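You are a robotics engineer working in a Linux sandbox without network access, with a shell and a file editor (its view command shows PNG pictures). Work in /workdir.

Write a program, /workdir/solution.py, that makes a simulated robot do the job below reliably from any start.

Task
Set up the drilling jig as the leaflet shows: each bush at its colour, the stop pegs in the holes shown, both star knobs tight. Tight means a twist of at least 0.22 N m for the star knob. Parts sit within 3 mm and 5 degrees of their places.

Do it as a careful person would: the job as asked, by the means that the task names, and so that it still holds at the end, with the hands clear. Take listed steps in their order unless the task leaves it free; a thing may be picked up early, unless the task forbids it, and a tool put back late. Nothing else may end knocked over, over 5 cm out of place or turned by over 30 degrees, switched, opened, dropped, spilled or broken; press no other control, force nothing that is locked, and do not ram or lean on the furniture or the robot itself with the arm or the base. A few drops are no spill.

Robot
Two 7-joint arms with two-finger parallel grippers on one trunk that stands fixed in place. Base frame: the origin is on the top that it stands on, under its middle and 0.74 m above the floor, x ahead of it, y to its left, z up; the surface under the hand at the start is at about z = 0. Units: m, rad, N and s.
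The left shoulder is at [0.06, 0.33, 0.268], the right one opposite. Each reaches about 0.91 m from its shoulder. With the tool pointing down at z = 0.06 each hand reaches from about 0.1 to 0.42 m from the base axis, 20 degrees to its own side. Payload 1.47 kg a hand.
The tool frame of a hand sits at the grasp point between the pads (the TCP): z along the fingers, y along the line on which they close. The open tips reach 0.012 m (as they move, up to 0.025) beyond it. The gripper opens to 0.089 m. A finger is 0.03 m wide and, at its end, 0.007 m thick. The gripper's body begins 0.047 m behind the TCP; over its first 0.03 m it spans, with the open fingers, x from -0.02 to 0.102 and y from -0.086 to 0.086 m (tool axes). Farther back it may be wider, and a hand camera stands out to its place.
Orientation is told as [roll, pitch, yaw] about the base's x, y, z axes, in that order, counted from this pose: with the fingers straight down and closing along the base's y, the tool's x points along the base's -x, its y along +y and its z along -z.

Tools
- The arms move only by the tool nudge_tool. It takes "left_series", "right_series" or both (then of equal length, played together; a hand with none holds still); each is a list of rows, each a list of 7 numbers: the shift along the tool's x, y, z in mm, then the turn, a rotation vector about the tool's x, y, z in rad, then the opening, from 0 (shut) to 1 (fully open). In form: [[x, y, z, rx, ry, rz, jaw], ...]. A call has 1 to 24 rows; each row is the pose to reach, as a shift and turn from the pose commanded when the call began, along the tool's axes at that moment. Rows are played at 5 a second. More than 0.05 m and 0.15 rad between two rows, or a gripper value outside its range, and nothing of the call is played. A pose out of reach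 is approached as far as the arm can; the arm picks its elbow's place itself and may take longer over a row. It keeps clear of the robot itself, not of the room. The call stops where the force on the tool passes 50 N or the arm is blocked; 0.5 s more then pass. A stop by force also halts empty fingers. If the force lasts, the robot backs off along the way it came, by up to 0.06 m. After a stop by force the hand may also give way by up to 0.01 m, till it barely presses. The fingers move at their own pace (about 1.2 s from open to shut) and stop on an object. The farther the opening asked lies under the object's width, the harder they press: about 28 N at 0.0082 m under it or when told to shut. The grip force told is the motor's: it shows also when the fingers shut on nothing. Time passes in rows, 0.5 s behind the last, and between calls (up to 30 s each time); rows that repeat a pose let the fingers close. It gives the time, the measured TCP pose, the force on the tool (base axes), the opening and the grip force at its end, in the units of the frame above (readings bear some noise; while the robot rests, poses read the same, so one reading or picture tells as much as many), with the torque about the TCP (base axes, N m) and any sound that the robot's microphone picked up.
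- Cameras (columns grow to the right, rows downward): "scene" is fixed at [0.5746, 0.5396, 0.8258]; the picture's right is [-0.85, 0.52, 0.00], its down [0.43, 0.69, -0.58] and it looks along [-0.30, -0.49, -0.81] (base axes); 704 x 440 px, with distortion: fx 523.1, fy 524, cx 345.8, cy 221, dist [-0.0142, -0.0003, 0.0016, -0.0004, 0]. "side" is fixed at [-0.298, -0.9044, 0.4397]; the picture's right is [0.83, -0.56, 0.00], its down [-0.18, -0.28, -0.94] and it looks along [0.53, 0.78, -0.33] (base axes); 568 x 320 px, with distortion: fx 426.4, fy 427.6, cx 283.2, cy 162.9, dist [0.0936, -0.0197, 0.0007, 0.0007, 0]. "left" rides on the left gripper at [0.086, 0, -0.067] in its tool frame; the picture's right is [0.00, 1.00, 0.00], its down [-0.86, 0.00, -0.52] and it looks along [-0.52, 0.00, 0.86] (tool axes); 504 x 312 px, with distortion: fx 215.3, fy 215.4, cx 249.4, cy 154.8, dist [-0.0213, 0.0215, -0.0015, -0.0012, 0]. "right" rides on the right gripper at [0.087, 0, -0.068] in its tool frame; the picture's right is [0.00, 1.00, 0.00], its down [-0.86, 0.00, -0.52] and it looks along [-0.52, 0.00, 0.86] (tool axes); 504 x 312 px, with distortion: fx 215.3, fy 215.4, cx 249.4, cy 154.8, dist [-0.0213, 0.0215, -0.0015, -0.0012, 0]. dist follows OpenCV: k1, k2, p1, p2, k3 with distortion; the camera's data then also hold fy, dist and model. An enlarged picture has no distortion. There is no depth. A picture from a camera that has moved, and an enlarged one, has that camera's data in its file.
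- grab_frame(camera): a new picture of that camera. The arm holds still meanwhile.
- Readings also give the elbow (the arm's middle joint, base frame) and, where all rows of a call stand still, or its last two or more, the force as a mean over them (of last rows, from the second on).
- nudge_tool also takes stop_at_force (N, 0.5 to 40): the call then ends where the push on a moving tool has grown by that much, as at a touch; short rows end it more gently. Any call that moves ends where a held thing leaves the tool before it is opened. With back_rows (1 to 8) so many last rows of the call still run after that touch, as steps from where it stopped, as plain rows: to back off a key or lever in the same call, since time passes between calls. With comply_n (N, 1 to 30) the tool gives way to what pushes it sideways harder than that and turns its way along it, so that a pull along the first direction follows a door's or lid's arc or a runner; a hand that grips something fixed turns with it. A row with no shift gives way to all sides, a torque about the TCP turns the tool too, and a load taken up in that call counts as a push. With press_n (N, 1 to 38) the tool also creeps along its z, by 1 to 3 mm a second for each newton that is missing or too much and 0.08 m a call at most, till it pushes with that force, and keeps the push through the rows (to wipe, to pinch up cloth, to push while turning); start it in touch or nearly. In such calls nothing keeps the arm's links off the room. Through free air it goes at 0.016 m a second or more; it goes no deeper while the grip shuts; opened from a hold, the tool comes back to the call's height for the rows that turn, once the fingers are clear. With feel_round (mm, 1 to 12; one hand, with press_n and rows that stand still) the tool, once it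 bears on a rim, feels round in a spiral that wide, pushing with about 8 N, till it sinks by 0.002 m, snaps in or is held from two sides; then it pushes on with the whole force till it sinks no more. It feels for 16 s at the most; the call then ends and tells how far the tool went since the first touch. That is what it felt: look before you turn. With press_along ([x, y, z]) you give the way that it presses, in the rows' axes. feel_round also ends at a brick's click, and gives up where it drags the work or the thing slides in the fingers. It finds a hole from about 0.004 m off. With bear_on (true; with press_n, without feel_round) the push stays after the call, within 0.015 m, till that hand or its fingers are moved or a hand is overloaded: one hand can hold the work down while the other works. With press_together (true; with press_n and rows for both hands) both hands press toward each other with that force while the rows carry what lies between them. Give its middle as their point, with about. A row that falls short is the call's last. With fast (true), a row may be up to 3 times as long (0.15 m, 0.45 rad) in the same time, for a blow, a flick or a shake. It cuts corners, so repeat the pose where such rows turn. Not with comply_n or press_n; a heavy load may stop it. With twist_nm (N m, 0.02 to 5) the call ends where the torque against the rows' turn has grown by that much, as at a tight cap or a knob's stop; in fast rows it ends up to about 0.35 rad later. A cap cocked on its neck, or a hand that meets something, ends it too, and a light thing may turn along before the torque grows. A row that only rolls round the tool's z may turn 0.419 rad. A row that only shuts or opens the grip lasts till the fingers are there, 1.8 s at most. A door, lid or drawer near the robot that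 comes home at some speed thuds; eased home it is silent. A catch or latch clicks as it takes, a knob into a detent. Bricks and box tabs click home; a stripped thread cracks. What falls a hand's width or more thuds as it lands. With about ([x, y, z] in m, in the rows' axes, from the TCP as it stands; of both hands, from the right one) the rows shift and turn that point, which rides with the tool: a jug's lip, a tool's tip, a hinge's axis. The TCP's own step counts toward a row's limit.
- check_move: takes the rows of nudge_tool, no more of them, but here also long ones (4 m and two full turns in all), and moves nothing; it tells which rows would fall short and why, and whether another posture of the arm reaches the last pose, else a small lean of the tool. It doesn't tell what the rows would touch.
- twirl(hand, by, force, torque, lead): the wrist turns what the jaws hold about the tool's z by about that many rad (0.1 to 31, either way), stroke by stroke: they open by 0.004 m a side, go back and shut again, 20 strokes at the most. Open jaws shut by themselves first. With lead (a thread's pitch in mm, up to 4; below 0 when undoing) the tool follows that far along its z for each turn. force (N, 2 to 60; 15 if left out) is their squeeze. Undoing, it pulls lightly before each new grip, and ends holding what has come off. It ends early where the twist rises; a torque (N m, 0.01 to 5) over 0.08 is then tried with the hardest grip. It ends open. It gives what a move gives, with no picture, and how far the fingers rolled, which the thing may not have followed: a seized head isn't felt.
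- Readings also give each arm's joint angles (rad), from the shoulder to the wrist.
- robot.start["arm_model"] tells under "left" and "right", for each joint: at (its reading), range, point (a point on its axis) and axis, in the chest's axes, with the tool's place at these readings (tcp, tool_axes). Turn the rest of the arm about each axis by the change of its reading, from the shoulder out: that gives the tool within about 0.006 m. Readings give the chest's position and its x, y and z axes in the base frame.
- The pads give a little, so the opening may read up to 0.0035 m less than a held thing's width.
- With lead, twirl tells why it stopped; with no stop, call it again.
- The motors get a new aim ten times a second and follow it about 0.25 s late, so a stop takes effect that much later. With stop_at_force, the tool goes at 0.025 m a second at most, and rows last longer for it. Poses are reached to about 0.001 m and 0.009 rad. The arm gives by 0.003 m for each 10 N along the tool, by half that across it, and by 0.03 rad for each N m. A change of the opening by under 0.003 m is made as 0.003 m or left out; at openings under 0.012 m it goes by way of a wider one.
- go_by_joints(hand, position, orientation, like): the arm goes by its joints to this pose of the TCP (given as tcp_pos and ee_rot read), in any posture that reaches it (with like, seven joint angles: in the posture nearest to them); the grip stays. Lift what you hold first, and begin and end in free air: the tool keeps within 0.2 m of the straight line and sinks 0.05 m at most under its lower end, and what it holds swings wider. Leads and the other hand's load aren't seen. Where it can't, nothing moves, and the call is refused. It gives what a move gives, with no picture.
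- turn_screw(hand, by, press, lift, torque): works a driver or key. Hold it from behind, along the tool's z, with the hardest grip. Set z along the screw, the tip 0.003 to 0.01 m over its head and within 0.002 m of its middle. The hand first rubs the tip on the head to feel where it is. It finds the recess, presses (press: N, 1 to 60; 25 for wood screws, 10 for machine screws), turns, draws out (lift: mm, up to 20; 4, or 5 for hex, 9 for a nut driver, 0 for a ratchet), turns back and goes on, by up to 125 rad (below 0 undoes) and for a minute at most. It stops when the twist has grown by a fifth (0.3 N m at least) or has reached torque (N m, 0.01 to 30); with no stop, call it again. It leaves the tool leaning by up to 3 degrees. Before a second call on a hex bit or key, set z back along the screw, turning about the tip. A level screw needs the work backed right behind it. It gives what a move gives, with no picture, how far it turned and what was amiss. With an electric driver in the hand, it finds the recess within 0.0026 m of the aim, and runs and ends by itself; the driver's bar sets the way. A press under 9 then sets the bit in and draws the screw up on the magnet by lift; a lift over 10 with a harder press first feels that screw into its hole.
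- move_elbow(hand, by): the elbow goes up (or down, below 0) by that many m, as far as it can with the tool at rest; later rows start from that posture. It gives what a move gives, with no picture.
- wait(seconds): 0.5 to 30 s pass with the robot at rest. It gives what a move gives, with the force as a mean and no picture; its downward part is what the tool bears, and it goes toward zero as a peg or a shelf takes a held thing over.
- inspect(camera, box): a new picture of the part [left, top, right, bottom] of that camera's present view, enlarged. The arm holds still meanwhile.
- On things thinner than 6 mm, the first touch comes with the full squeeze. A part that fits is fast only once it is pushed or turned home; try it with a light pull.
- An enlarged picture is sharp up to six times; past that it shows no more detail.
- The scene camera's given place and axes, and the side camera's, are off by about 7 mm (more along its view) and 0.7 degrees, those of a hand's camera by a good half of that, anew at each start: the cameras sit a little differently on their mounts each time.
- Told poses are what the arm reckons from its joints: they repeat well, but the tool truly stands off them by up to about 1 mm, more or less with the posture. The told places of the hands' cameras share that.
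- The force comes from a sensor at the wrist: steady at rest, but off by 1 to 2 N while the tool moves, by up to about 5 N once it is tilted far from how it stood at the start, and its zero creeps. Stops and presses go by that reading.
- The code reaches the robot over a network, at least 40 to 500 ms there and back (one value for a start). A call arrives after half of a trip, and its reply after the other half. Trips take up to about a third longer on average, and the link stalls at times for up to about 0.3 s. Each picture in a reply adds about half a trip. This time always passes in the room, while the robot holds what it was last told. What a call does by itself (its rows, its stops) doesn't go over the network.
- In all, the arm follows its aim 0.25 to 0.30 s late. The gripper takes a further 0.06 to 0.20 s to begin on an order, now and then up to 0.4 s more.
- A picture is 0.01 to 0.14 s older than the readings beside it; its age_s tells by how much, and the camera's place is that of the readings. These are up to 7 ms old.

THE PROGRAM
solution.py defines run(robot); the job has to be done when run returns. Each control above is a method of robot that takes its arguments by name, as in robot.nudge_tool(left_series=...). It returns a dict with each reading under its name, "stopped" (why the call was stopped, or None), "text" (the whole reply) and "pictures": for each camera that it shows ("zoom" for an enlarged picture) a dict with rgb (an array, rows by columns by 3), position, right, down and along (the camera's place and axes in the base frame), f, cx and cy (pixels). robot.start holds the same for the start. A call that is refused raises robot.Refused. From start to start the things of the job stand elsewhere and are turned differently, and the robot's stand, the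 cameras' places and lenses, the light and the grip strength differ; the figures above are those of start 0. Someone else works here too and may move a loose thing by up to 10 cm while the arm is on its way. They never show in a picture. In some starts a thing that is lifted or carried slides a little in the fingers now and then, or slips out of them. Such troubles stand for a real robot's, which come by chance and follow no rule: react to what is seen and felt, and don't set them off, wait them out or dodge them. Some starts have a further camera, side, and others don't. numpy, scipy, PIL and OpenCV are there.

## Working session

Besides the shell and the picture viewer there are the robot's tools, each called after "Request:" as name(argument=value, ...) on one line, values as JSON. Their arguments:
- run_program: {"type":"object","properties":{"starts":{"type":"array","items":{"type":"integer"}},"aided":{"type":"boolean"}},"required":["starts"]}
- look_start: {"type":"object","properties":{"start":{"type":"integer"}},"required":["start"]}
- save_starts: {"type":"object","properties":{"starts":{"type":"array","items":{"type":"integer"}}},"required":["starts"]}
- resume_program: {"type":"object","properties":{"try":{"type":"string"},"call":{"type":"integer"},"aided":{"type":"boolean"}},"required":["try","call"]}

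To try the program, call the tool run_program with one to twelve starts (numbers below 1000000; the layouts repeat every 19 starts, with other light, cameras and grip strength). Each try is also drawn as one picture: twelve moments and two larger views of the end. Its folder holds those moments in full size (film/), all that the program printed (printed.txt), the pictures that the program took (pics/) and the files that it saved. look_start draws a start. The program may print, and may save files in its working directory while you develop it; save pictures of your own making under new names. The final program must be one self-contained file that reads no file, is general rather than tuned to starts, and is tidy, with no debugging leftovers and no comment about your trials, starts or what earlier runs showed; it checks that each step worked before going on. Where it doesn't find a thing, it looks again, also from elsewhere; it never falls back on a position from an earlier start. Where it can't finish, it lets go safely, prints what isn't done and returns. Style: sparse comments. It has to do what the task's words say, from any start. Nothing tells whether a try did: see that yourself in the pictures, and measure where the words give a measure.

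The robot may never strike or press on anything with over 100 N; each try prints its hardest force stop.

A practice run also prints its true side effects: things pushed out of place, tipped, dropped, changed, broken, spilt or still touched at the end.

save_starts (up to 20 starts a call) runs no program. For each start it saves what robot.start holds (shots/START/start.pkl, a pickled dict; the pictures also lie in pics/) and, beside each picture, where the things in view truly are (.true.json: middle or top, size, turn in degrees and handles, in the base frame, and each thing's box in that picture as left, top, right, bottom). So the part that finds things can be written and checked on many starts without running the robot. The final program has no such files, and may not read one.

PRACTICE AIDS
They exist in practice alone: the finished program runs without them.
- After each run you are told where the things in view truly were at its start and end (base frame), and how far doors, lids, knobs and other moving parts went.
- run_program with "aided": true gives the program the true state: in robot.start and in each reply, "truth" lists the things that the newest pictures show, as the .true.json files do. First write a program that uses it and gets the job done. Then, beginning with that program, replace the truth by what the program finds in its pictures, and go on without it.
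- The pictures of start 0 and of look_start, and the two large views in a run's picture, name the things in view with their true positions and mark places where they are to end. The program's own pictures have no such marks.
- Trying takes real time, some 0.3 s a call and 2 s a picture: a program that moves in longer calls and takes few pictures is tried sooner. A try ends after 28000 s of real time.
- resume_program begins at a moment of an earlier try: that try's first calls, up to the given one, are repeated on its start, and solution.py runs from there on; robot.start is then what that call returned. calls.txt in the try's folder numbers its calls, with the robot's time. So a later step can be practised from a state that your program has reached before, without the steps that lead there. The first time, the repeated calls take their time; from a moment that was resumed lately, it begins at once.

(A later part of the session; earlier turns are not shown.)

```bash
cd /workdir && cat src/14_parts.py src/20_chain.py
```

```text
# ---------------------------------------------------------------- the parts, in mm; z is up as assembled

PLATE_TOP, BAR_TOP, STUD_TOP = 18.0, 62.0, 73.0
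STUDS = [(10, 100), (10, -100)]
PEG_HOLES = [(-42, y) for y in (80, 40, 0, -40, -80)]
BUSH_HOLES = [(0, y) for y in (54, 18, -18, -54)]
HOLDER_HOLES = [(-24, y) for y in range(-100, 101, 40)]
BORES = {'red': 2.9, 'yellow': 3.9, 'green': 4.95, 'blue': 5.95}

SHANKS = {'fence': 13.0, 'peg': 14.0, **dict.fromkeys(BORES, 13.5)}
STAND_HEIGHTS = {'bar': 20.0, 'washer': 22.0}
BAR_REST = [box((-11, 11), (-88, 88), (-20, -1))] + [box((-30, 30), (y - 7, y + 7), (-20, 0)) for y in (-82, 82)]
WASHER_STAND = [box((-45, 45), (-20, 20), (0, 14))] + [rod(6, (14, 21), (x, 0)) for x in (-24, 24)]

# The leaflet's frame lies at the middle of its lower edge; in SHEET, x runs up the sheet and y to its left.
SHEET = pose(R=turn(Y * np.radians(28 - 90)))
LEAFLET_SOLIDS = [box((0, 300), (-212, 212), (-10, 1)).moved(SHEET), box((60, 200), (-212, 212), (0, 110)),
                  box((115, 200), (-212, 212), (0, 215))]


def star(radius, lobe, z):
    a = np.arange(72) * np.pi / 36
    r = radius + lobe * np.cos(6 * a)
    return outline(np.column_stack([r * np.cos(a), r * np.sin(a), np.full(72, z)]), 99)


def bush_shape(colour):
    head, shank, bore = rod(11, (13.5, 26.1)), rod(7.8, (0, 13.5)), BORES[colour]
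    return Shape(colour, [rod(10.5, (13.5, 26.5)), head, shank],
                 [ring(10.5, 26.5), ring(bore, 26.5, dark=1), ring(11, 13.7), ring(7.7, 0, n=24), ring(bore, 0, n=24)],
                 [head, shank])


def peg_shape():
    head, shank = rod(11, (14, 32)), rod(7.8, (0, 14))
    return Shape('brass', [head, shank], [ring(11, 32, n=48), ring(11, 14), ring(7.5, 0, n=24)], [head, shank])


def fence_shape():
    pins = [rod(3.8, (0, 13), (0, y)) for y in (-50, 50)]
    ends = [outline([(-9, y, 13), (9, y, 13), (9, y, 37), (-9, y, 37)], 1.5) for y in (-75, 75)]
    sides = [outline([(x, -75, z), (x, 75, z)], 4, closed=False) for x in (-9, 9) for z in (13, 37)]
    return Shape('beech', [box((-9, 9), (-75, 75), (13, 37))] + pins, ends + sides, pins)


def knob_shape():
    hub = rod(8, (0, 12))
    return Shape('black', [rod(16, (12, 25)), hub],
                 [ring(8.1, 25, dark=-1), ring(4.25, 25, dark=1), star(17.4, 1.9, 24.4), star(17.4, 1.9, 12.6)[::2],
                  ring(8, 0, n=24), ring(4.25, 0, n=24)], [hub])


def leaflet_shape():
    edges = outline([(0, -210, 0), (297, -210, 0), (297, 210, 0), (0, 210, 0)], 10)
    edges[:, :3], edges[:, 3:6] = apply(SHEET, edges[:, :3]), edges[:, 3:6] @ SHEET[:3, :3].T
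    return Shape('grey', [box((0, 297), (-210, 210), (-1, 0)).moved(SHEET)], [edges])


SHAPES = {
    'plate': Shape('birch', [box((-70, 70), (-140, 140), (0, PLATE_TOP))] + [rod(4, (PLATE_TOP, STUD_TOP), s) for s in STUDS],
                   [frame(70.1, 140.1, PLATE_TOP, 6, -1)] + [ring(8.1, PLATE_TOP, h, 1, 24) for h in PEG_HOLES]
                   + [ring(4.0, PLATE_TOP, (32, y), 1, 16) for y in (-50, 50)]),
    'leaflet': leaflet_shape(),
    'holder': Shape('pine', [box((-44, 44), (-122, 122), (0, 22))],
                    [frame(44, 122, 22, 6, -1)] + [ring(8.5, 22, h, 1, 12) for h in HOLDER_HOLES]),
    'fence': fence_shape(),
    'riser': Shape('beech', [box((-18, 18), (-18, 18), (0, 30))],
                   [frame(18, 18, 30, 2), ring(4.5, 30, dark=1), frame(18, 18, 0, 4), posts(18, 18, (0, 30), 4),
                    ring(4.5, 0, dark=1)]),
    'bar': Shape('grey', [box((-19, 19), (-120, 120), (0, 14))],
                 [frame(19, 120, 14, 4)] + [ring(8.2, 14, h) for h in BUSH_HOLES]
                 + [ring(4.5, 14, (0, y), n=20) for y in (-100, 100)]),
    'washer': Shape('grey', [rod(12, (0, 2.5))], [ring(12, 2.5, n=48), ring(4.3, 2.5)]),
    'knob': knob_shape(),
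    'peg': peg_shape(),
    **{colour: bush_shape(colour) for colour in BORES},
}


def resting(kind, tip, yaws, lift=0.0):
    """Poses of a part tipped about its y by so many degrees, with its middle over the origin."""
    shape = SHAPES[kind]
    R = turn(Y * np.radians(tip)) @ turn(Z * (np.pi / 6 if kind == 'knob' and 0 < tip < 180 else 0))
    middle = R @ shape.middle
    T = pose((-middle[0], -middle[1], lift * MM - (shape.hull @ R.T)[:, 2].min()), R)
    return [flat_pose(0, 0, 0, np.radians(yaw)) @ T for yaw in yaws]


ROUND = ('peg', 'washer', *BORES)
STANCES = {
    'plate': [(0, range(-12, 13, 3))], 'leaflet': [(0, range(-21, 22, 3))], 'holder': [(0, range(0, 360, 4))],
    'fence': [(0, range(0, 180, 4)), (90, range(0, 360, 4)), (180, range(0, 180, 4))],
    'riser': [(0, range(0, 90, 9)), (90, range(0, 180, 9))],
    'bar': [(0, range(0, 180, 3), lift) for lift in (STAND_HEIGHTS['bar'], 0)],
    'washer': [(0, [0], lift) for lift in (STAND_HEIGHTS['washer'], 0)],
    'knob': [(0, range(0, 60, 10)), (180, range(0, 60, 10)), (50, range(0, 360, 12)), (90, range(0, 360, 12))],
    'peg': [(0, [0]), (180, [0]), (90, range(0, 360, 12))],
    **{colour: [(0, [0]), (180, [0]), (79, range(0, 360, 12))] for colour in BORES},
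}
RESTS = {kind: [resting(kind, *stance) for stance in stances] for kind, stances in STANCES.items()}


class Thing:
    def __init__(self, kind, T, score=1.0):
        self.kind, self.T, self.score = kind, T, score
        self.shape = SHAPES[kind]
        self.fitted = False

    def solids(self, T=None):
        own = [rod(20, (12, 25)), rod(8, (0, 12))] if self.kind == 'knob' else self.shape.solids
        return [s.moved(self.T if T is None else T) for s in own]

    @property
    def middle(self):
        return apply(self.T, self.shape.middle)


# ---------------------------------------------------------------- the robot's hand

FULL_GAP = 0.0888


def tip_reach(gap):
    """How far the fingertips reach beyond the TCP; the fingers swing on a link."""
    return np.sqrt(0.055 ** 2 - (gap / 2 - 0.009) ** 2) - 0.0299


def finger_solids(gap):
    h, tip = gap / 2 / MM, tip_reach(gap) / MM
    parts = [((-16, 16), (h, h + 7), (tip - 42, tip)), ((-9, 9), (h + 6, h + 13), (tip - 45, tip - 10)),
             ((-16, 16), (h, h + 21), (tip - 70, tip - 42)), ((-9, 9), (h + 20, h + 34), (tip - 80, tip - 53)),
             ((-9, 9), (h + 33, min(h + 52, 87)), (tip - 95, tip - 63))]
    return [box(x, side * np.array(y), z) for x, y, z in parts for side in (-1, 1)]


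HAND_BODY = [box((-24, 33), (-55, 55), (-87, -47)), box((-38, 39), (-55, 55), (-165, -87)),
             box((-58, -30), (-28, 28), (-126, -86)), box((75, 114), (-15, 15), (-104, -66)),
             box((38, 80), (-7, 7), (-132, -96))]
HAND_POINTS = np.vstack([s.surface(0.011) for s in HAND_BODY])
CAMERA = pose((0.086, 0, -0.067), turn(Y * -0.5431) @ turn(Z * np.pi / 2))


@functools.lru_cache(maxsize=None)
def finger_points(gap_mm):
    return np.vstack([s.surface(0.004 if i < 4 else 0.008) for i, s in enumerate(finger_solids(gap_mm * MM))])


def clearance(points, solids, cap=0.05):
    """The least distance from points to solids, told up to cap."""
    low, high = points.min(0), points.max(0)
    middle, radius = (low + high) / 2, np.linalg.norm(high - low) / 2
    for s in solids:
        if s.distance(middle) - radius < cap:
            cap = min(cap, s.distance(points).min())
    return cap
# ---------------------------------------------------------------- kinematics

class Chain:
    """One arm's joints, from the robot's own description."""

    def __init__(self, model, chest):
        self.at, self.limits = np.array(model['at']), np.array(model['range'])
        self.points, self.axes = apply(chest, model['point']), unit(model['axis']) @ chest[:3, :3].T
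        u, _, vt = np.linalg.svd(np.array(model['tool_axes']).T)
        self.tool = chest @ pose(model['tcp'], u @ vt)
        self.base = self.points[0] * [1, 1, 0]

    def forward(self, q):
        R, t = np.eye(3), np.zeros(3)
        points, axes = np.empty((7, 3)), np.empty((7, 3))
        for i in range(7):
            points[i], axes[i] = R @ self.points[i] + t, R @ self.axes[i]
            R = R @ turn(self.axes[i] * (q[i] - self.at[i]))
            t = points[i] - R @ self.points[i]
        return pose(t, R) @ self.tool, points, axes

    def solve(self, T, q, wish=None, steps=40):
        """Joint angles for a pose, reached from q, or None. wish: a joint and the angle that it should have."""
        q = np.array(q, float)
        for i in range(steps):
            now, points, axes = self.forward(q)
            miss = np.r_[T[:3, 3] - now[:3, 3], 0.25 * cv2.Rodrigues(T[:3, :3] @ now[:3, :3].T)[0].ravel()]
            J = np.vstack([np.cross(axes, now[:3, 3] - points).T, 0.25 * axes.T])
            back = J.T @ np.linalg.inv(J @ J.T + 2e-5 * np.eye(6))
            step = back @ miss
            if wish is not None and i < steps - 8:
                j, angle = wish
                free = (np.eye(7) - back @ J)[j]
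                step += free * (angle - q[j] - step[j]) / (free[j] + 0.02)
            if np.linalg.norm(miss) < 3e-4 and np.abs(step).max() < 0.01:
                return q
            q += step * min(1, 0.4 / np.abs(step).max())
        return None

    def margin(self, q):
        return np.minimum(q - self.limits[:, 0], self.limits[:, 1] - q)

    def posture(self, T, twist=0.0):
        """An elbow-up posture for a pose, or None. A twisted forearm brings the hand nearer to its own base."""
        wrist = T[:3, 3] - 0.247 * T[:3, 2] - self.base
        heading = np.arctan2(wrist[1], wrist[0]) * self.axes[0, 2]
        far = np.clip(np.hypot(*wrist[:2]) / 0.7, 0, 1)
        q = np.array([heading, 1.8 * far - 0.7, 0, 3.3 - 2.3 * far, twist, 0.6 * np.cos(twist), 0])
        q[6] = np.sign(self.axes[6] @ self.tool[:3, 2]) * np.arctan2(*(self.forward(q)[0][:3, :3].T @ T[:3, 0])[1::-1])
        q = self.solve(T, q, (4, twist) if twist else (2, 0.0))
        if q is None:
            return None
        q[[0, 2, 4, 6]] = wrap(q[[0, 2, 4, 6]])
        return q if self.margin(q).min() > 0.0 else None
```

```bash
cd /workdir && cat src/22_arm.py src/24_room.py
```

```text
# ---------------------------------------------------------------- moving and looking

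class Trouble(Exception):
    """A step that did not work."""


class Refusal(Trouble):
    """A call that the robot would not make; nothing has moved."""


def subdivide(start, poses, step=0.045, swing=0.135):
    out = []
    for end in poses:
        distance, angle = between(start, end)
        n = max(1, int(np.ceil(max(distance / step, angle / swing))))
        out += [blend(start, end, (i + 1) / n) for i in range(n)]
        start = end
    return out


class Arm:
    def __init__(self, robot, state, side):
        self.robot, self.state, self.side = robot, state, side
        chest = pose(state['chest position'], np.array(state['chest axes']).T)
        self.chain = Chain(state['arm_model'][side], chest)
        self.base = self.chain.base
        self.lens = state['pictures'][side]
        self.camera = inv(self.T) @ View(self.lens).told
        self.mount, self.hue = np.eye(4), None
        self.opening = FULL_GAP
        self.held = self.grasp = None
        self.aim = self.T

    @property
    def T(self):
        angles = self.state[self.side + '_ee_rot']
        return pose(self.state[self.side + '_tcp_pos'], Rotation.from_euler('xyz', angles).as_matrix() @ DOWN)

    @property
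    def q(self):
        return np.array(self.state[self.side + '_joint angles'])

    @property
    def gap(self):
        return self.state[self.side + '_finger_gap']

    @property
    def force(self):
        return np.array(self.state[self.side + '_contact_force'])

    def call(self, name, **arguments):
        try:
            reply = getattr(self.robot, name)(**arguments)
        except self.robot.Refused as refusal:
            raise Refusal(f'{name} was refused: {refusal}')
        self.state.update({k: v for k, v in reply.items() if k != 'pictures'})
        return reply

    def rows(self, poses):
        back, jaw = inv(self.aim), float(np.clip(self.opening / FULL_GAP, 0, 1))
        steps = [back @ T for T in poses]
        return {self.side + '_series': [[*map(float, D[:3, 3] / MM), *map(float, turn_of(D[:3, :3])), jaw] for D in steps]}

    def aimed_at(self, T, reply):
        """Keeps track of the commanded pose, which rows start from."""
        distance, angle = between(T, self.T)
        loaded = np.linalg.norm(self.force) > 3
        if "row's line" in reply['text'] and between(self.aim, T)[0] > 1e-5:
            way = T[:3, 3] - self.aim[:3, 3]
            T = blend(self.aim, T, (self.T - self.aim)[:3, 3] @ way / (way @ way))
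            distance, angle = between(T, self.T)
        lost = not loaded and (distance > 2.5 * MM or angle > 0.02)
        self.aim = self.T if lost or 'now the measured one' in reply['text'] else T

    def nudge(self, poses, **options):
        reply = self.call('nudge_tool', **self.rows(poses), **options)
        self.aimed_at(poses[-1], reply)
        return reply

    def follow(self, poses, step=0.045, swing=0.135, **options):
        """Goes through the poses on straight lines. Returns why it was stopped, or None."""
        rest = subdivide(self.aim, poses, step, swing)
        while rest:
            n = max(1, min(next((i for i, T in enumerate(rest) if between(self.aim, T)[1] > 2.9), 24), 24))
            stopped = self.nudge(rest[:n], **options)['stopped']
            rest = rest[n:]
            if stopped or (rest and between(self.aim, rest[0])[0] > step + 0.02):
                return stopped or 'fell short'
            rest = subdivide(self.aim, rest[:1], step + 0.004, swing + 0.01) + rest[1:]
        return None

    def set_gap(self, gap):
        self.opening = gap
        self.nudge([self.aim] * 2)

    def reaches(self, poses):
        """Asks the robot whether it can follow these poses from where it stands."""
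        try:
            return 'fall short' not in self.call('check_move', **self.rows(poses))['text']
        except Refusal:
            return False

    def go_by_joints(self, T, q):
        angles = Rotation.from_matrix(T[:3, :3] @ DOWN).as_euler('xyz')
        reply = self.call('go_by_joints', hand=self.side, position=T[:3, 3].tolist(), orientation=angles.tolist(),
                          like=[float(a) for a in q])
        self.aimed_at(T, reply)
        return reply['stopped']

    def polar(self, T):
        """A pose as seen from the arm's base: heading, radius, height, lean (2) and twist (0: camera outward)."""
        x, y, z = T[:3, 3] - self.base
        heading = np.arctan2(y, x)
        R = turn(-Z * heading) @ T[:3, :3]
        lean = unit(np.cross(-Z, R[:, 2])) * np.arccos(np.clip(-R[2, 2], -1, 1))
        return np.array([heading, np.hypot(x, y), z, *lean[:2], yaw_of(turn(-lean) @ R)])

    def from_polar(self, heading, radius, height, lean_x=0.0, lean_y=0.0, twist=0.0):
        R = turn(Z * heading)
        return pose(self.base + R @ [radius, 0, height], R @ turn([lean_x, lean_y, 0]) @ tool_down(np.pi + twist))

    def view_from(self, T):
        """The view that the camera would have at this tool pose."""
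        view = View(self.lens, self.mount)
        view.told = T @ self.camera
        return view

    def look(self, points=None, most=6.0):
        """A picture, enlarged round the given points."""
        whole = self.view_from(self.T)
        size = np.array([whole.width, whole.height])
        if points is not None:
            pixels = np.clip(whole.project(points), 0, size)
            half = size / 2 * np.clip((np.ptp(pixels, axis=0) / size).max(), 1 / most, 1)
            middle = np.clip((pixels.min(0) + pixels.max(0)) / 2, half, size - half)
        if points is None or half[0] > 0.47 * size[0]:
            data = self.call('grab_frame', camera=self.side)['pictures'][self.side]
        else:
            corners = [int(round(v)) for v in (*(middle - half), *(middle + half))]
            data = self.call('inspect', camera=self.side, box=corners)['pictures']['zoom']
        view = View(data, self.mount, self.hue)
        view.tool = view.told @ inv(self.camera)
        view.screens = [s.moved(view.tool) for s in finger_solids(self.gap)]
        return view

    def links(self, q):
        """Points that lie within 0.05 of the skin of the upper arm, elbow, forearm and wrist."""
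        T, p, axes = self.chain.forward(q)
        over = p[6] - 0.11 * T[:3, 2]
        along = unit(axes[4] * np.sign(axes[4] @ (p[4] - p[3])))
        line = [p[1], p[2], p[3], p[4] - 0.28 * along, p[4], over, p[6]]
        wide = [(p[3], axes[3] * 0.065), (p[4] - 0.28 * along, axes[3] * 0.055), (p[4], axes[5] * 0.04)]
        pairs = list(zip(line, line[1:])) + [(c - d, c + d) for c, d in wide]
        return np.vstack([np.linspace(a, b, 5) for a, b in pairs])
# ---------------------------------------------------------------- the room, and ways through it

POLE = [rod(45, (0, 60)), box((-110, 60), (-32, 32), (45, 115)),
        Solid(pose((-0.105, 0, 0.45), turn(Y * -0.27)), (0.024, 0.024, 0.37), True)]
TABLE = box((-2000, 2000), (-2000, 2000), (-500, 0))
# The plate is screwed to the bench, so these are told in its frame: the walls, the corner with the tin, the top.
WALLS = [box((385, 2000), (-2000, 2000), (0, 2000)), box((-2000, 2000), (675, 2000), (0, 2000)), rod(48, (0, 65), (300, 540))]
BENCH = (-0.38, 0.35), (-0.625, 0.625)


class Room:
    """What is known to stand on the bench, and the two arms."""

    def __init__(self, robot):
        state = dict(robot.start)
        self.arms = [Arm(robot, state, side) for side in ('left', 'right')]
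        self.things, self.plate, self.leaflet, self.fixtures = [], None, None, []
        self.bases = [s.moved(pose(arm.base)) for arm in self.arms for s in (rod(66, (0, 30)), rod(56, (0, 330)))]

    def other(self, arm):
        return self.arms[arm is self.arms[0]]

    def tall(self):
        """The leaflet and the walls; until they are found, wherever they may be."""
        if self.plate is None:
            return POLE + [box((620, 2000), (-2000, 2000), (0, 2000)), box((-2000, 2000), (500, 2000), (0, 2000)),
                           box((380, 800), (-700, 700), (0, 270))]
        card = [box((110, 400), (-330, 330), (0, 270)).moved(self.plate.T)] if self.leaflet is None else \
            [s.moved(self.leaflet) for s in LEAFLET_SOLIDS]
        return POLE + card + [s.moved(self.plate.T) for s in WALLS]

    def solids(self, without=()):
        return [TABLE] + self.tall() + self.fixtures + self.low(without) + self.bases

    def low(self, without=()):
        held = [arm.held for arm in self.arms]
        return [s for t in self.things if t not in without and t not in held for s in t.solids()]

    def all_of(self, kind):
        return [t for t in self.things if t.kind == kind]

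    def hand_points(self, arm, gap=None, load=True):
        points = [HAND_POINTS, finger_points(round((arm.gap if gap is None else gap) / MM))]
        if load and arm.held:
            points += [s.surface(0.008) for s in arm.held.solids(arm.grasp)]
        return np.vstack(points)

    def arm_is_clear(self, arm, q):
        return clearance(arm.links(q)[5:], [TABLE] + self.tall(), 0.07) > 0.06

    def line_is_clear(self, start, end, points, solids):
        least = min(0.01, *(clearance(apply(T, points), solids) - 0.001 for T in (start, end)))
        return all(clearance(apply(T, points), solids) >= least for T in subdivide(start, [end], 0.015, 0.08))

    def swing_is_clear(self, arm, q0, q1, points, solids):
        """Whether the hand and arm stay in free air, and near the straight line, while the joints go from q0 to q1."""
        steps = np.linspace(q0, q1, int(np.abs(q1 - q0).max() / 0.08) + 3)
        poses = [arm.chain.forward(q)[0] for q in steps]
        path = np.array([T[:3, 3] for T in poses])
        off_line = np.linalg.norm(np.cross(path - path[0], unit(path[-1] - path[0])), axis=1).max()
        if off_line > 0.16 or path[:, 2].min() < min(path[0, 2], path[-1, 2]) - 0.035:
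            return False
        tall = [TABLE] + self.tall()
        room = min(0.06, *(clearance(arm.links(q)[5:], tall, 0.07) - 0.003 for q in (q0, q1)))
        least = min(0.03, *(clearance(apply(T, points), solids) - 0.004 for T in (poses[0], poses[-1])))
        return least > 0.006 and all(clearance(apply(T, points), solids) >= least for T in poses) \
            and all(clearance(arm.links(q)[5:], tall, 0.07) >= room for q in steps)

    def route(self, arm, goal):
        """Legs (pose, joint angles or None for a straight line) that lead to the goal; None if there is no way."""
        solids, points = self.solids(), self.hand_points(arm, max(arm.gap, arm.opening))[::2]
        here, there = arm.polar(arm.T), arm.polar(goal)
        distance, angle = between(arm.T, goal)
        if distance < 0.13 and angle < 0.5 and abs(here[5] - there[5]) < 1 \
                and self.line_is_clear(arm.T, goal, points, solids) and arm.reaches([goal]):
            return [(goal, None)]
        for radius, height in itertools.product((None, 0.3), (0.0, 0.15, 0.22, 0.34, 0.42)):
            up, over = (shifted(T, Z * max(0.0, height - T[2, 3])) for T in (arm.T, goal))
            stops = [over]
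            if radius:
                middle = (here + there) / 2
                stops.insert(0, arm.from_polar(middle[0], radius, max(height, middle[2]), twist=middle[5]))
            angles = [arm.chain.solve(up, arm.q)] + [self.posture(arm, T) for T in stops]
            if any(q is None for q in angles) or (not height and min(here[2], there[2]) < 0.11):
                continue
            if (self.line_is_clear(arm.T, up, points, solids) and self.line_is_clear(over, goal, points, solids)
                    and all(self.swing_is_clear(arm, a, b, points, solids) for a, b in zip(angles, angles[1:]))
                    and (height <= here[2] or arm.reaches([up]))):
                return [(up, None)] * bool(height > here[2]) + list(zip(stops, angles[1:])) \
                    + [(goal, None)] * bool(height > there[2])
        return None

    def travel(self, arm, goal, alone=True):
        """Takes the hand to the goal through free air. False if there is no way."""
        if alone:
            self.park(self.other(arm))
        legs = self.route(arm, goal)
        for T, q in legs or []:
            try:
                stopped = arm.follow([T]) if q is None else arm.go_by_joints(T, q)
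            except Refusal:
                return False
            if stopped:
                raise Trouble(f'the {arm.side} arm was stopped on its way: {stopped}')
        return bool(legs) and between(arm.T, goal)[0] < 0.01

    def by_nearness(self, point):
        return sorted(self.arms, key=lambda arm: np.linalg.norm(point - arm.base))

    def park(self, arm):
        rest = arm.from_polar(0.0, 0.22, 0.56)
        if between(arm.T, rest)[0] < 0.01 or self.travel(arm, rest, alone=False):
            return
        arm.follow([shifted(arm.T, Z * max(0.0, 0.38 - arm.T[2, 3]))])
        arm.go_by_joints(rest, arm.chain.posture(rest))

    def posture(self, arm, T):
        """A posture for the pose with room to spare at its joints and round its links, or None."""
        q = arm.chain.posture(T)
        if q is None or (arm.chain.margin(q) < [0.1, 0.1, 0.1, 0.03, 0.1, 0.1, 0.25]).any():
            return None
        return q if self.arm_is_clear(arm, q) else None

    def in_sight(self, eye, point, solids):
        return not any(s.hides(eye, np.array([point]))[0] for s in solids)

    def vantages(self, arm, point, distance, cost, pitches=(0.0, 0.2, 0.4, 0.54), screened=True):
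        """Tool poses from which the camera sees the point, cheapest first; cost takes the way from point to camera."""
        heading = arm.polar(pose(point))[0]
        solids, points = self.solids(), self.hand_points(arm)[::3]
        screens = (self.tall() if screened else POLE) + self.bases
        options = []
        for twist, pitch in itertools.product(np.linspace(-2.4, 2.4, 13), pitches):
            R = tool_down(heading + np.pi + twist, pitch)
            back = -R @ arm.camera[:3, :3] @ unit([0, -0.12, 1])
            T = pose(point + distance * back - R @ arm.camera[:3, 3], R)
            options.append((cost(back, R) + 0.03 * abs(arm.polar(T)[5] - arm.polar(arm.T)[5]), len(options), T, back))
        for _, _, T, back in sorted(options):
            if (self.in_sight(point + distance * back, point + 0.01 * back, screens)
                    and clearance(apply(T, points), solids) > 0.025 and self.posture(arm, T) is not None):
                yield T

    def go_to_see(self, arm, point, distance, cost=lambda back, R: 1 - back[2], **options):
        return any(self.travel(arm, T) for T in itertools.islice(self.vantages(arm, point, distance, cost, **options), 5))
```

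```bash
cd /workdir && cat src/30_fit.py src/32_find.py
```

```text
# ---------------------------------------------------------------- fitting shapes to edges

def sample(image, pixels):
    p = np.asarray(pixels, np.float32)
    flat = p.reshape(-1, 2)
    pad = -len(flat) % 1024 + 1024
    grid = np.vstack([flat, np.zeros((pad, 2), np.float32)]).reshape(-1, 1024, 2)
    out = cv2.remap(image, grid, None, cv2.INTER_LINEAR, borderMode=cv2.BORDER_REPLICATE)
    return out.reshape(-1, *image.shape[2:])[:len(flat)].reshape(p.shape[:-1] + image.shape[2:])


def smooth_of(view):
    if not hasattr(view, 'smooth'):
        view.smooth = cv2.GaussianBlur(view.rgb.astype(np.float32), (0, 0), 0.8)
    return view.smooth


def visible_edges(view, shape, T, screens=()):
    """Points in the part's frame, their pixels, the normals (toward a polygon's inside) and the dark sides."""
    eye = view.T[:3, 3]
    rows = shape.seen_from(apply(inv(T), eye))
    points = apply(T, rows[:, :3])
    pixels = view.project(points)
    keep = view.inside(pixels, 3) & ((points - eye) @ view.T[:3, 2] > 0.02)
    for s in (*screens, *view.screens):
        keep &= ~s.hides(eye, points, 0.6 * MM)
    tangent = unit(view.project(points + rows[:, 3:6] @ T[:3, :3].T * 1e-4) - pixels)
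    normal = np.column_stack([tangent[:, 1], -tangent[:, 0]])
    return rows[keep, :3], pixels[keep], normal[keep], rows[keep, 6]


def edge_profiles(view, pixels, normal, dark, reach):
    """Edge strength along each normal, at half-pixel offsets."""
    offsets = np.arange(-int(2 * reach) - 1, int(2 * reach) + 2) * 0.5
    line = pixels[:, None] + np.r_[offsets[0] - 1, offsets[0] - 0.5, offsets, offsets[-1] + 0.5,
                                   offsets[-1] + 1][:, None] * normal[:, None]
    side = np.column_stack([-normal[:, 1], normal[:, 0]])[:, None]
    colour = sum(sample(smooth_of(view), line + k * side) for k in (-1.2, 0, 1.2)) / 3
    step = colour[:, 4:] - colour[:, :-4]
    strength = np.linalg.norm(step, axis=-1) / np.sqrt(colour.mean(-1).mean(-1, keepdims=True) + 20)
    strength[step.sum(-1) * dark[:, None] > 0] *= 0.2
    return offsets, strength


def match_edges(view, pixels, normal, dark, reach):
    """Offset of the best edge along each normal, and a weight for it."""
    offsets, s = edge_profiles(view, pixels, normal, dark, reach)
    peaks = (s[:, 1:-1] >= s[:, :-2]) & (s[:, 1:-1] > s[:, 2:])
    merit = np.sqrt(s[:, 1:-1]) * peaks * np.exp(-0.7 * (offsets[1:-1] / reach) ** 2)
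    i, n = merit.argmax(1) + 1, np.arange(len(s))
    a, b, c = s[n, i - 1], s[n, i], s[n, i + 1]
    offset = offsets[i] + 0.5 * np.clip(0.5 * (a - c) / np.minimum(a - 2 * b + c, -1e-6), -1, 1)
    return offset, np.clip((b - 0.35) / 1.0, 0, 1) * (merit.max(1) > 0)


def moved_by(T, d, about=np.zeros(3)):
    R = turn(d[3:]) @ T[:3, :3]
    return pose(apply(T, about) + d[:3] - R @ about, R)


def scale_at(view, point):
    """Pixels per metre."""
    return view.f[0] / max((point - view.T[:3, 3]) @ view.T[:3, 2], 0.03)


def fit(views, shape, T, slack, reach, screens=(), axes=np.eye(3)):
    """Refines a pose. slack: its prior spread in mm and degrees along the given axes; reach: search width in m.

    Returns the pose and the share of the visible edges that were found where it puts them."""
    slack = np.array(slack, float) * ([MM] * 3 + [np.pi / 180] * 3)
    basis = np.kron(np.eye(2), axes)[:, slack > 0] * slack[slack > 0]
    x = np.zeros(basis.shape[1])
    for shrink in (1, 0.7, 0.45, 0.25, 0.12, 0, 0):
        found = []
        for view in views:
            now = moved_by(T, basis @ x, shape.middle)
            points, pixels, normal, dark = visible_edges(view, shape, now, screens)
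            if len(points):
                width = np.clip(reach * shrink * scale_at(view, now[:3, 3]), 2.0, 60)
                offset, weight = match_edges(view, pixels, normal, dark, width)
                found.append((view, points, pixels + offset[:, None] * normal, normal, weight, np.full(len(points), width)))
        if not found:
            return T, 0.0
        weight, width = (np.concatenate([f[k] for f in found]) for k in (4, 5))

        def misses(x):
            now = moved_by(T, basis @ x, shape.middle)
            return np.concatenate([((v.project(apply(now, p)) - u) * n).sum(1) for v, p, u, n, _, _ in found])

        r = misses(x)
        J = np.column_stack([(misses(x + e * 1e-3) - r) / 1e-3 for e in np.eye(len(x))])
        step = np.zeros(len(x))
        for soft in (0.6, 0.4, 0.3, 0.25, 0.25):
            w = weight / (1 + ((r + J @ step) / (soft * width)) ** 2) ** 2 / (0.4 * width + 0.7) ** 2
            step = -np.linalg.solve(J.T @ (J * w[:, None]) + np.eye(len(x)), J.T @ (w * r) + x)
        x = x + step
    hits = weight * np.exp(-0.5 * ((r + J @ step) / 1.0) ** 2)
    return moved_by(T, basis @ x, shape.middle), float(hits.sum() / max(len(hits), 20))
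# ---------------------------------------------------------------- finding shapes by paint and edges

# Relative to the bench top: log(R/G), log(B/G), the darkest and the brightest log level; then spread and most glare.
PAINTS = {'bench': (0, 0, -1.5, 0.2, 0.035, 0.2), 'beech': (0.01, -0.14, 0.2, 0.9, 0.04, 0.35),
          'pine': (-0.09, -0.11, 0.25, 1.0, 0.04, 0.3), 'birch': (-0.12, 0.06, 0.35, 1.2, 0.035, 0.5),
          'grey': (-0.25, 0.19, -0.4, 1.4, 0.06, 0), 'black': (-0.24, 0.19, -1.4, 0.25, 0.075, 0),
          'brass': (0.08, -0.8, -1.2, 1.0, 0.14, 0.45), 'yellow': (-0.07, -0.75, -0.4, 1.1, 0.08, 0.55),
          'red': (0.55, 0.06, -0.8, 0.8, 0.08, 0.55), 'green': (-0.62, -0.17, -0.8, 0.8, 0.08, 0.55),
          'blue': (-0.6, 0.52, -0.8, 0.8, 0.07, 0.45)}
GLARE = np.array([-0.26, 0.21])
LOOK_ALIKE = [('beech', 'pine', 'birch'), ('brass', 'yellow'), ('grey', 'black')]


def tones_of(view):
    logs = np.log(smooth_of(view) + 8)
    return np.dstack([logs[..., 0] - logs[..., 1], logs[..., 2] - logs[..., 1], logs.mean(-1)])


def bench_hue(view):
    """The bench's hue in this camera, from a picture that shows much of it."""
    pixels = np.stack(np.meshgrid(np.arange(2, view.width, 4), np.arange(2, view.height, 4)), -1).reshape(-1, 2)
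    x, y, _ = view.on_level(pixels, 0).T
    tones = tones_of(view)[pixels[:, 1], pixels[:, 0]][(x > 0) & (x < 0.62) & (np.abs(y) < 0.55)]
    mode = np.array([0.28, -0.22, 4.45])
    for width in (2, 1.5, 1, 1, 0.7, 0.7):
        weights = np.exp(-0.5 * (((tones - mode) / (width * np.array([0.06, 0.06, 0.25]))) ** 2).sum(1)) + 1e-12
        mode = weights @ tones / weights.sum()
    return mode[:2]


def paint_map(view, paint):
    """How likely each pixel is to show this paint."""
    def likeness(name):
        *hue, low, high, spread, glare = PAINTS[name]
        off, way, level = tones[..., :2] - np.float32(hue), np.float32(GLARE - hue), tones[..., 2]
        off -= np.clip(off @ way / (way @ way + 1e-6), -0.5 * glare, glare)[..., None] * way
        return np.exp(-0.5 * (((off / spread) ** 2).sum(-1) + ((level - np.clip(level, low, high)) / 0.15) ** 2))

    if paint not in view.maps:
        tones = tones_of(view) - np.r_[view.hue, 0].astype(np.float32)
        levels = tones[..., 2][np.linalg.norm(tones[..., :2], axis=-1) < 0.035]
        tones[..., 2] -= np.median(levels) if len(levels) > 4000 else 4.3
        like = {name: likeness(name) for name in PAINTS}
        for name in PAINTS:
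            kin = next((group for group in LOOK_ALIKE if name in group), (name,))
            others = np.max([like[other] for other in PAINTS if other not in kin], axis=0)
            view.maps[name] = (like[name] / (like[name] + others + 0.04)).astype(np.float16)
    return view.maps[paint]


def edge_map(view, blur):
    """The colour gradient's tensor (xx, xy, yy) at a blur in pixels."""
    blur = round(max(blur, 0.9), 1)
    if blur not in view.maps:
        image = cv2.GaussianBlur(view.rgb.astype(np.float32), (0, 0), blur)
        gx, gy = (cv2.Sobel(image, -1, *d) * blur / 8 / np.sqrt(image.mean(-1, keepdims=True) + 20) for d in ((1, 0), (0, 1)))
        view.maps[blur] = np.dstack([(gx * gx).sum(-1), (gx * gy).sum(-1), (gy * gy).sum(-1)]).astype(np.float32)
    return view.maps[blur]


def look_up(view, image, points):
    """An image's values at these points, and whether they are in the picture and not behind a finger."""
    if not hasattr(view, 'free'):
        view.free = np.zeros((view.height, view.width), np.uint8)
        view.free[2:-2, 2:-2] = 1
        for s in view.screens:
            corners = s.surface(0.02)
            corners = corners[(corners - view.T[:3, 3]) @ view.T[:3, 2] > 0.01]
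            if len(corners):
                cv2.fillConvexPoly(view.free, cv2.convexHull(np.clip(view.project(corners), -9000, 9000).astype(np.int32)), 0)
    pixels = np.clip(view.project(points) + 0.5, 0, [view.width - 1, view.height - 1]).astype(int)
    return image[pixels[..., 1], pixels[..., 0]], view.free[pixels[..., 1], pixels[..., 0]]


def painted(view, shape, T, shifts=np.zeros((1, 3))):
    """The share of a shape's faces that show its paint, for each shift of its pose."""
    points, weights = shape.faces_seen(T, view.T[:3, 3])
    values, seen = look_up(view, paint_map(view, shape.paint), points + shifts[:, None])
    return (values * seen) @ weights / np.maximum(seen @ weights, 0.7 * weights.sum() + 1e-9)


def outlined(view, shape, T, shifts, step):
    """How well a shape's edges lie on the picture's, to within a step, for each shift of its pose."""
    rows = shape.seen_from(apply(inv(T), view.T[:3, 3]))
    rows = rows[::len(rows) // 90 + 1]
    points = apply(T, rows[:, :3])
    tx, ty = unit(view.project(points + rows[:, 3:6] @ T[:3, :3].T * 1e-4) - view.project(points)).T
    tensor, seen = look_up(view, edge_map(view, 0.55 * step * scale_at(view, apply(T, shape.middle))), points + shifts[:, None])
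    xx, xy, yy = np.moveaxis(tensor, -1, 0)
    along = np.maximum(xx * tx * tx + 2 * xy * tx * ty + yy * ty * ty, 0)
    across = np.maximum(np.sqrt(np.maximum(xx + yy - along, 0)) - np.sqrt(along), 0)
    return (across / (across + 0.5) * seen).sum(1) / np.maximum(seen.sum(1), 0.7 * len(rows))


def guesses(view, kind, spots, step):
    """(merit, pose, stance) of the best places for a part among the spots under its middle, best first."""
    shape, centre, found = SHAPES[kind], spots.mean(0), []
    for stance, rests in enumerate(RESTS[kind]):
        own = []
        for rest in rests:
            T = shifted(rest, centre)
            paint = painted(view, shape, T, spots - centre)
            keep = np.argsort(-paint)[:60 if shape.radius < 0.2 else None]
            keep = keep[paint[keep] > max(0.15, 0.6 * paint.max())]
            if len(keep):
                merit = outlined(view, shape, T, spots[keep] - centre, step) * np.sqrt(paint[keep])
                own.append((merit.max(), shifted(rest, spots[keep[merit.argmax()]]), stance))
        found += sorted(own, key=lambda g: -g[0])[:2]
    return sorted(found, key=lambda g: -g[0])


def grid(centre, half_x, half_y, step):
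    x, y = np.meshgrid(np.arange(-half_x, half_x + 1e-9, step), np.arange(-half_y, half_y + 1e-9, step), indexing='ij')
    return np.stack([centre[0] + x, centre[1] + y, 0 * x], -1)


def step_for(kind):
    return float(np.clip(SHAPES[kind].radius / 14, 0.003, 0.008))


def scan(view, kind, spots, screens):
    """Guesses for each patch of the part's paint in a wide picture. spots: a grid on what the part may rest on."""
    shape, step = SHAPES[kind], step_for(kind)
    tops = spots + Z * apply(RESTS[kind][0][0], shape.hull[np.abs(shape.solids[0].distance(shape.hull)) < 1e-4])[:, 2].max()
    paint, seen = look_up(view, paint_map(view, shape.paint), tops)
    paint = ndimage.gaussian_filter(paint.astype(float) * seen * ((tops - view.T[:3, 3]) @ view.T[:3, 2] > 0.05), 1.3)
    likely = paint > 0.25
    for s in screens:
        likely[likely] = ~s.hides(view.T[:3, 3], tops[likely], 3 * MM)
    found = []
    while likely.any() and len(found) < 14:
        best = spots[np.unravel_index(np.argmax(paint * likely), paint.shape)]
        near = np.linalg.norm((spots - best)[..., :2], axis=-1) < 1.3 * shape.radius
        found.append(guesses(view, kind, spots[near & ndimage.binary_dilation(likely)], step)[:1])
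        likely &= ~near
    return [g for one in found for g in one]


def level_axes(T):
    """Upright axes whose y lies along the part's y, or across a part that has tipped."""
    y = unit(np.cross(Z, T[:3, 2]) if abs(T[2, 2]) < 0.9 else T[:3, 1] * [1, 1, 0])
    return np.column_stack([np.cross(y, Z), y, Z])


def judge(views, kind, T, reach, height=0.0, screens=()):
    """A resting part's fitted pose, and a score for its edges and its paint. height: how unsure that is, in mm."""
    shape, tipped = SHAPES[kind], abs(T[2, 2]) < 0.9
    slack = (reach / MM, reach / MM, height, 4 * (kind == 'fence'), 3 * (tipped and kind not in ('fence', 'riser')),
             0 if kind in ROUND and not tipped else 5)
    T, edges = fit(views, shape, T, slack, reach, screens, level_axes(T))
    return T, edges * np.sqrt(min(1.0, 1.5 * max(painted(view, shape, T)[0] for view in views)))
```

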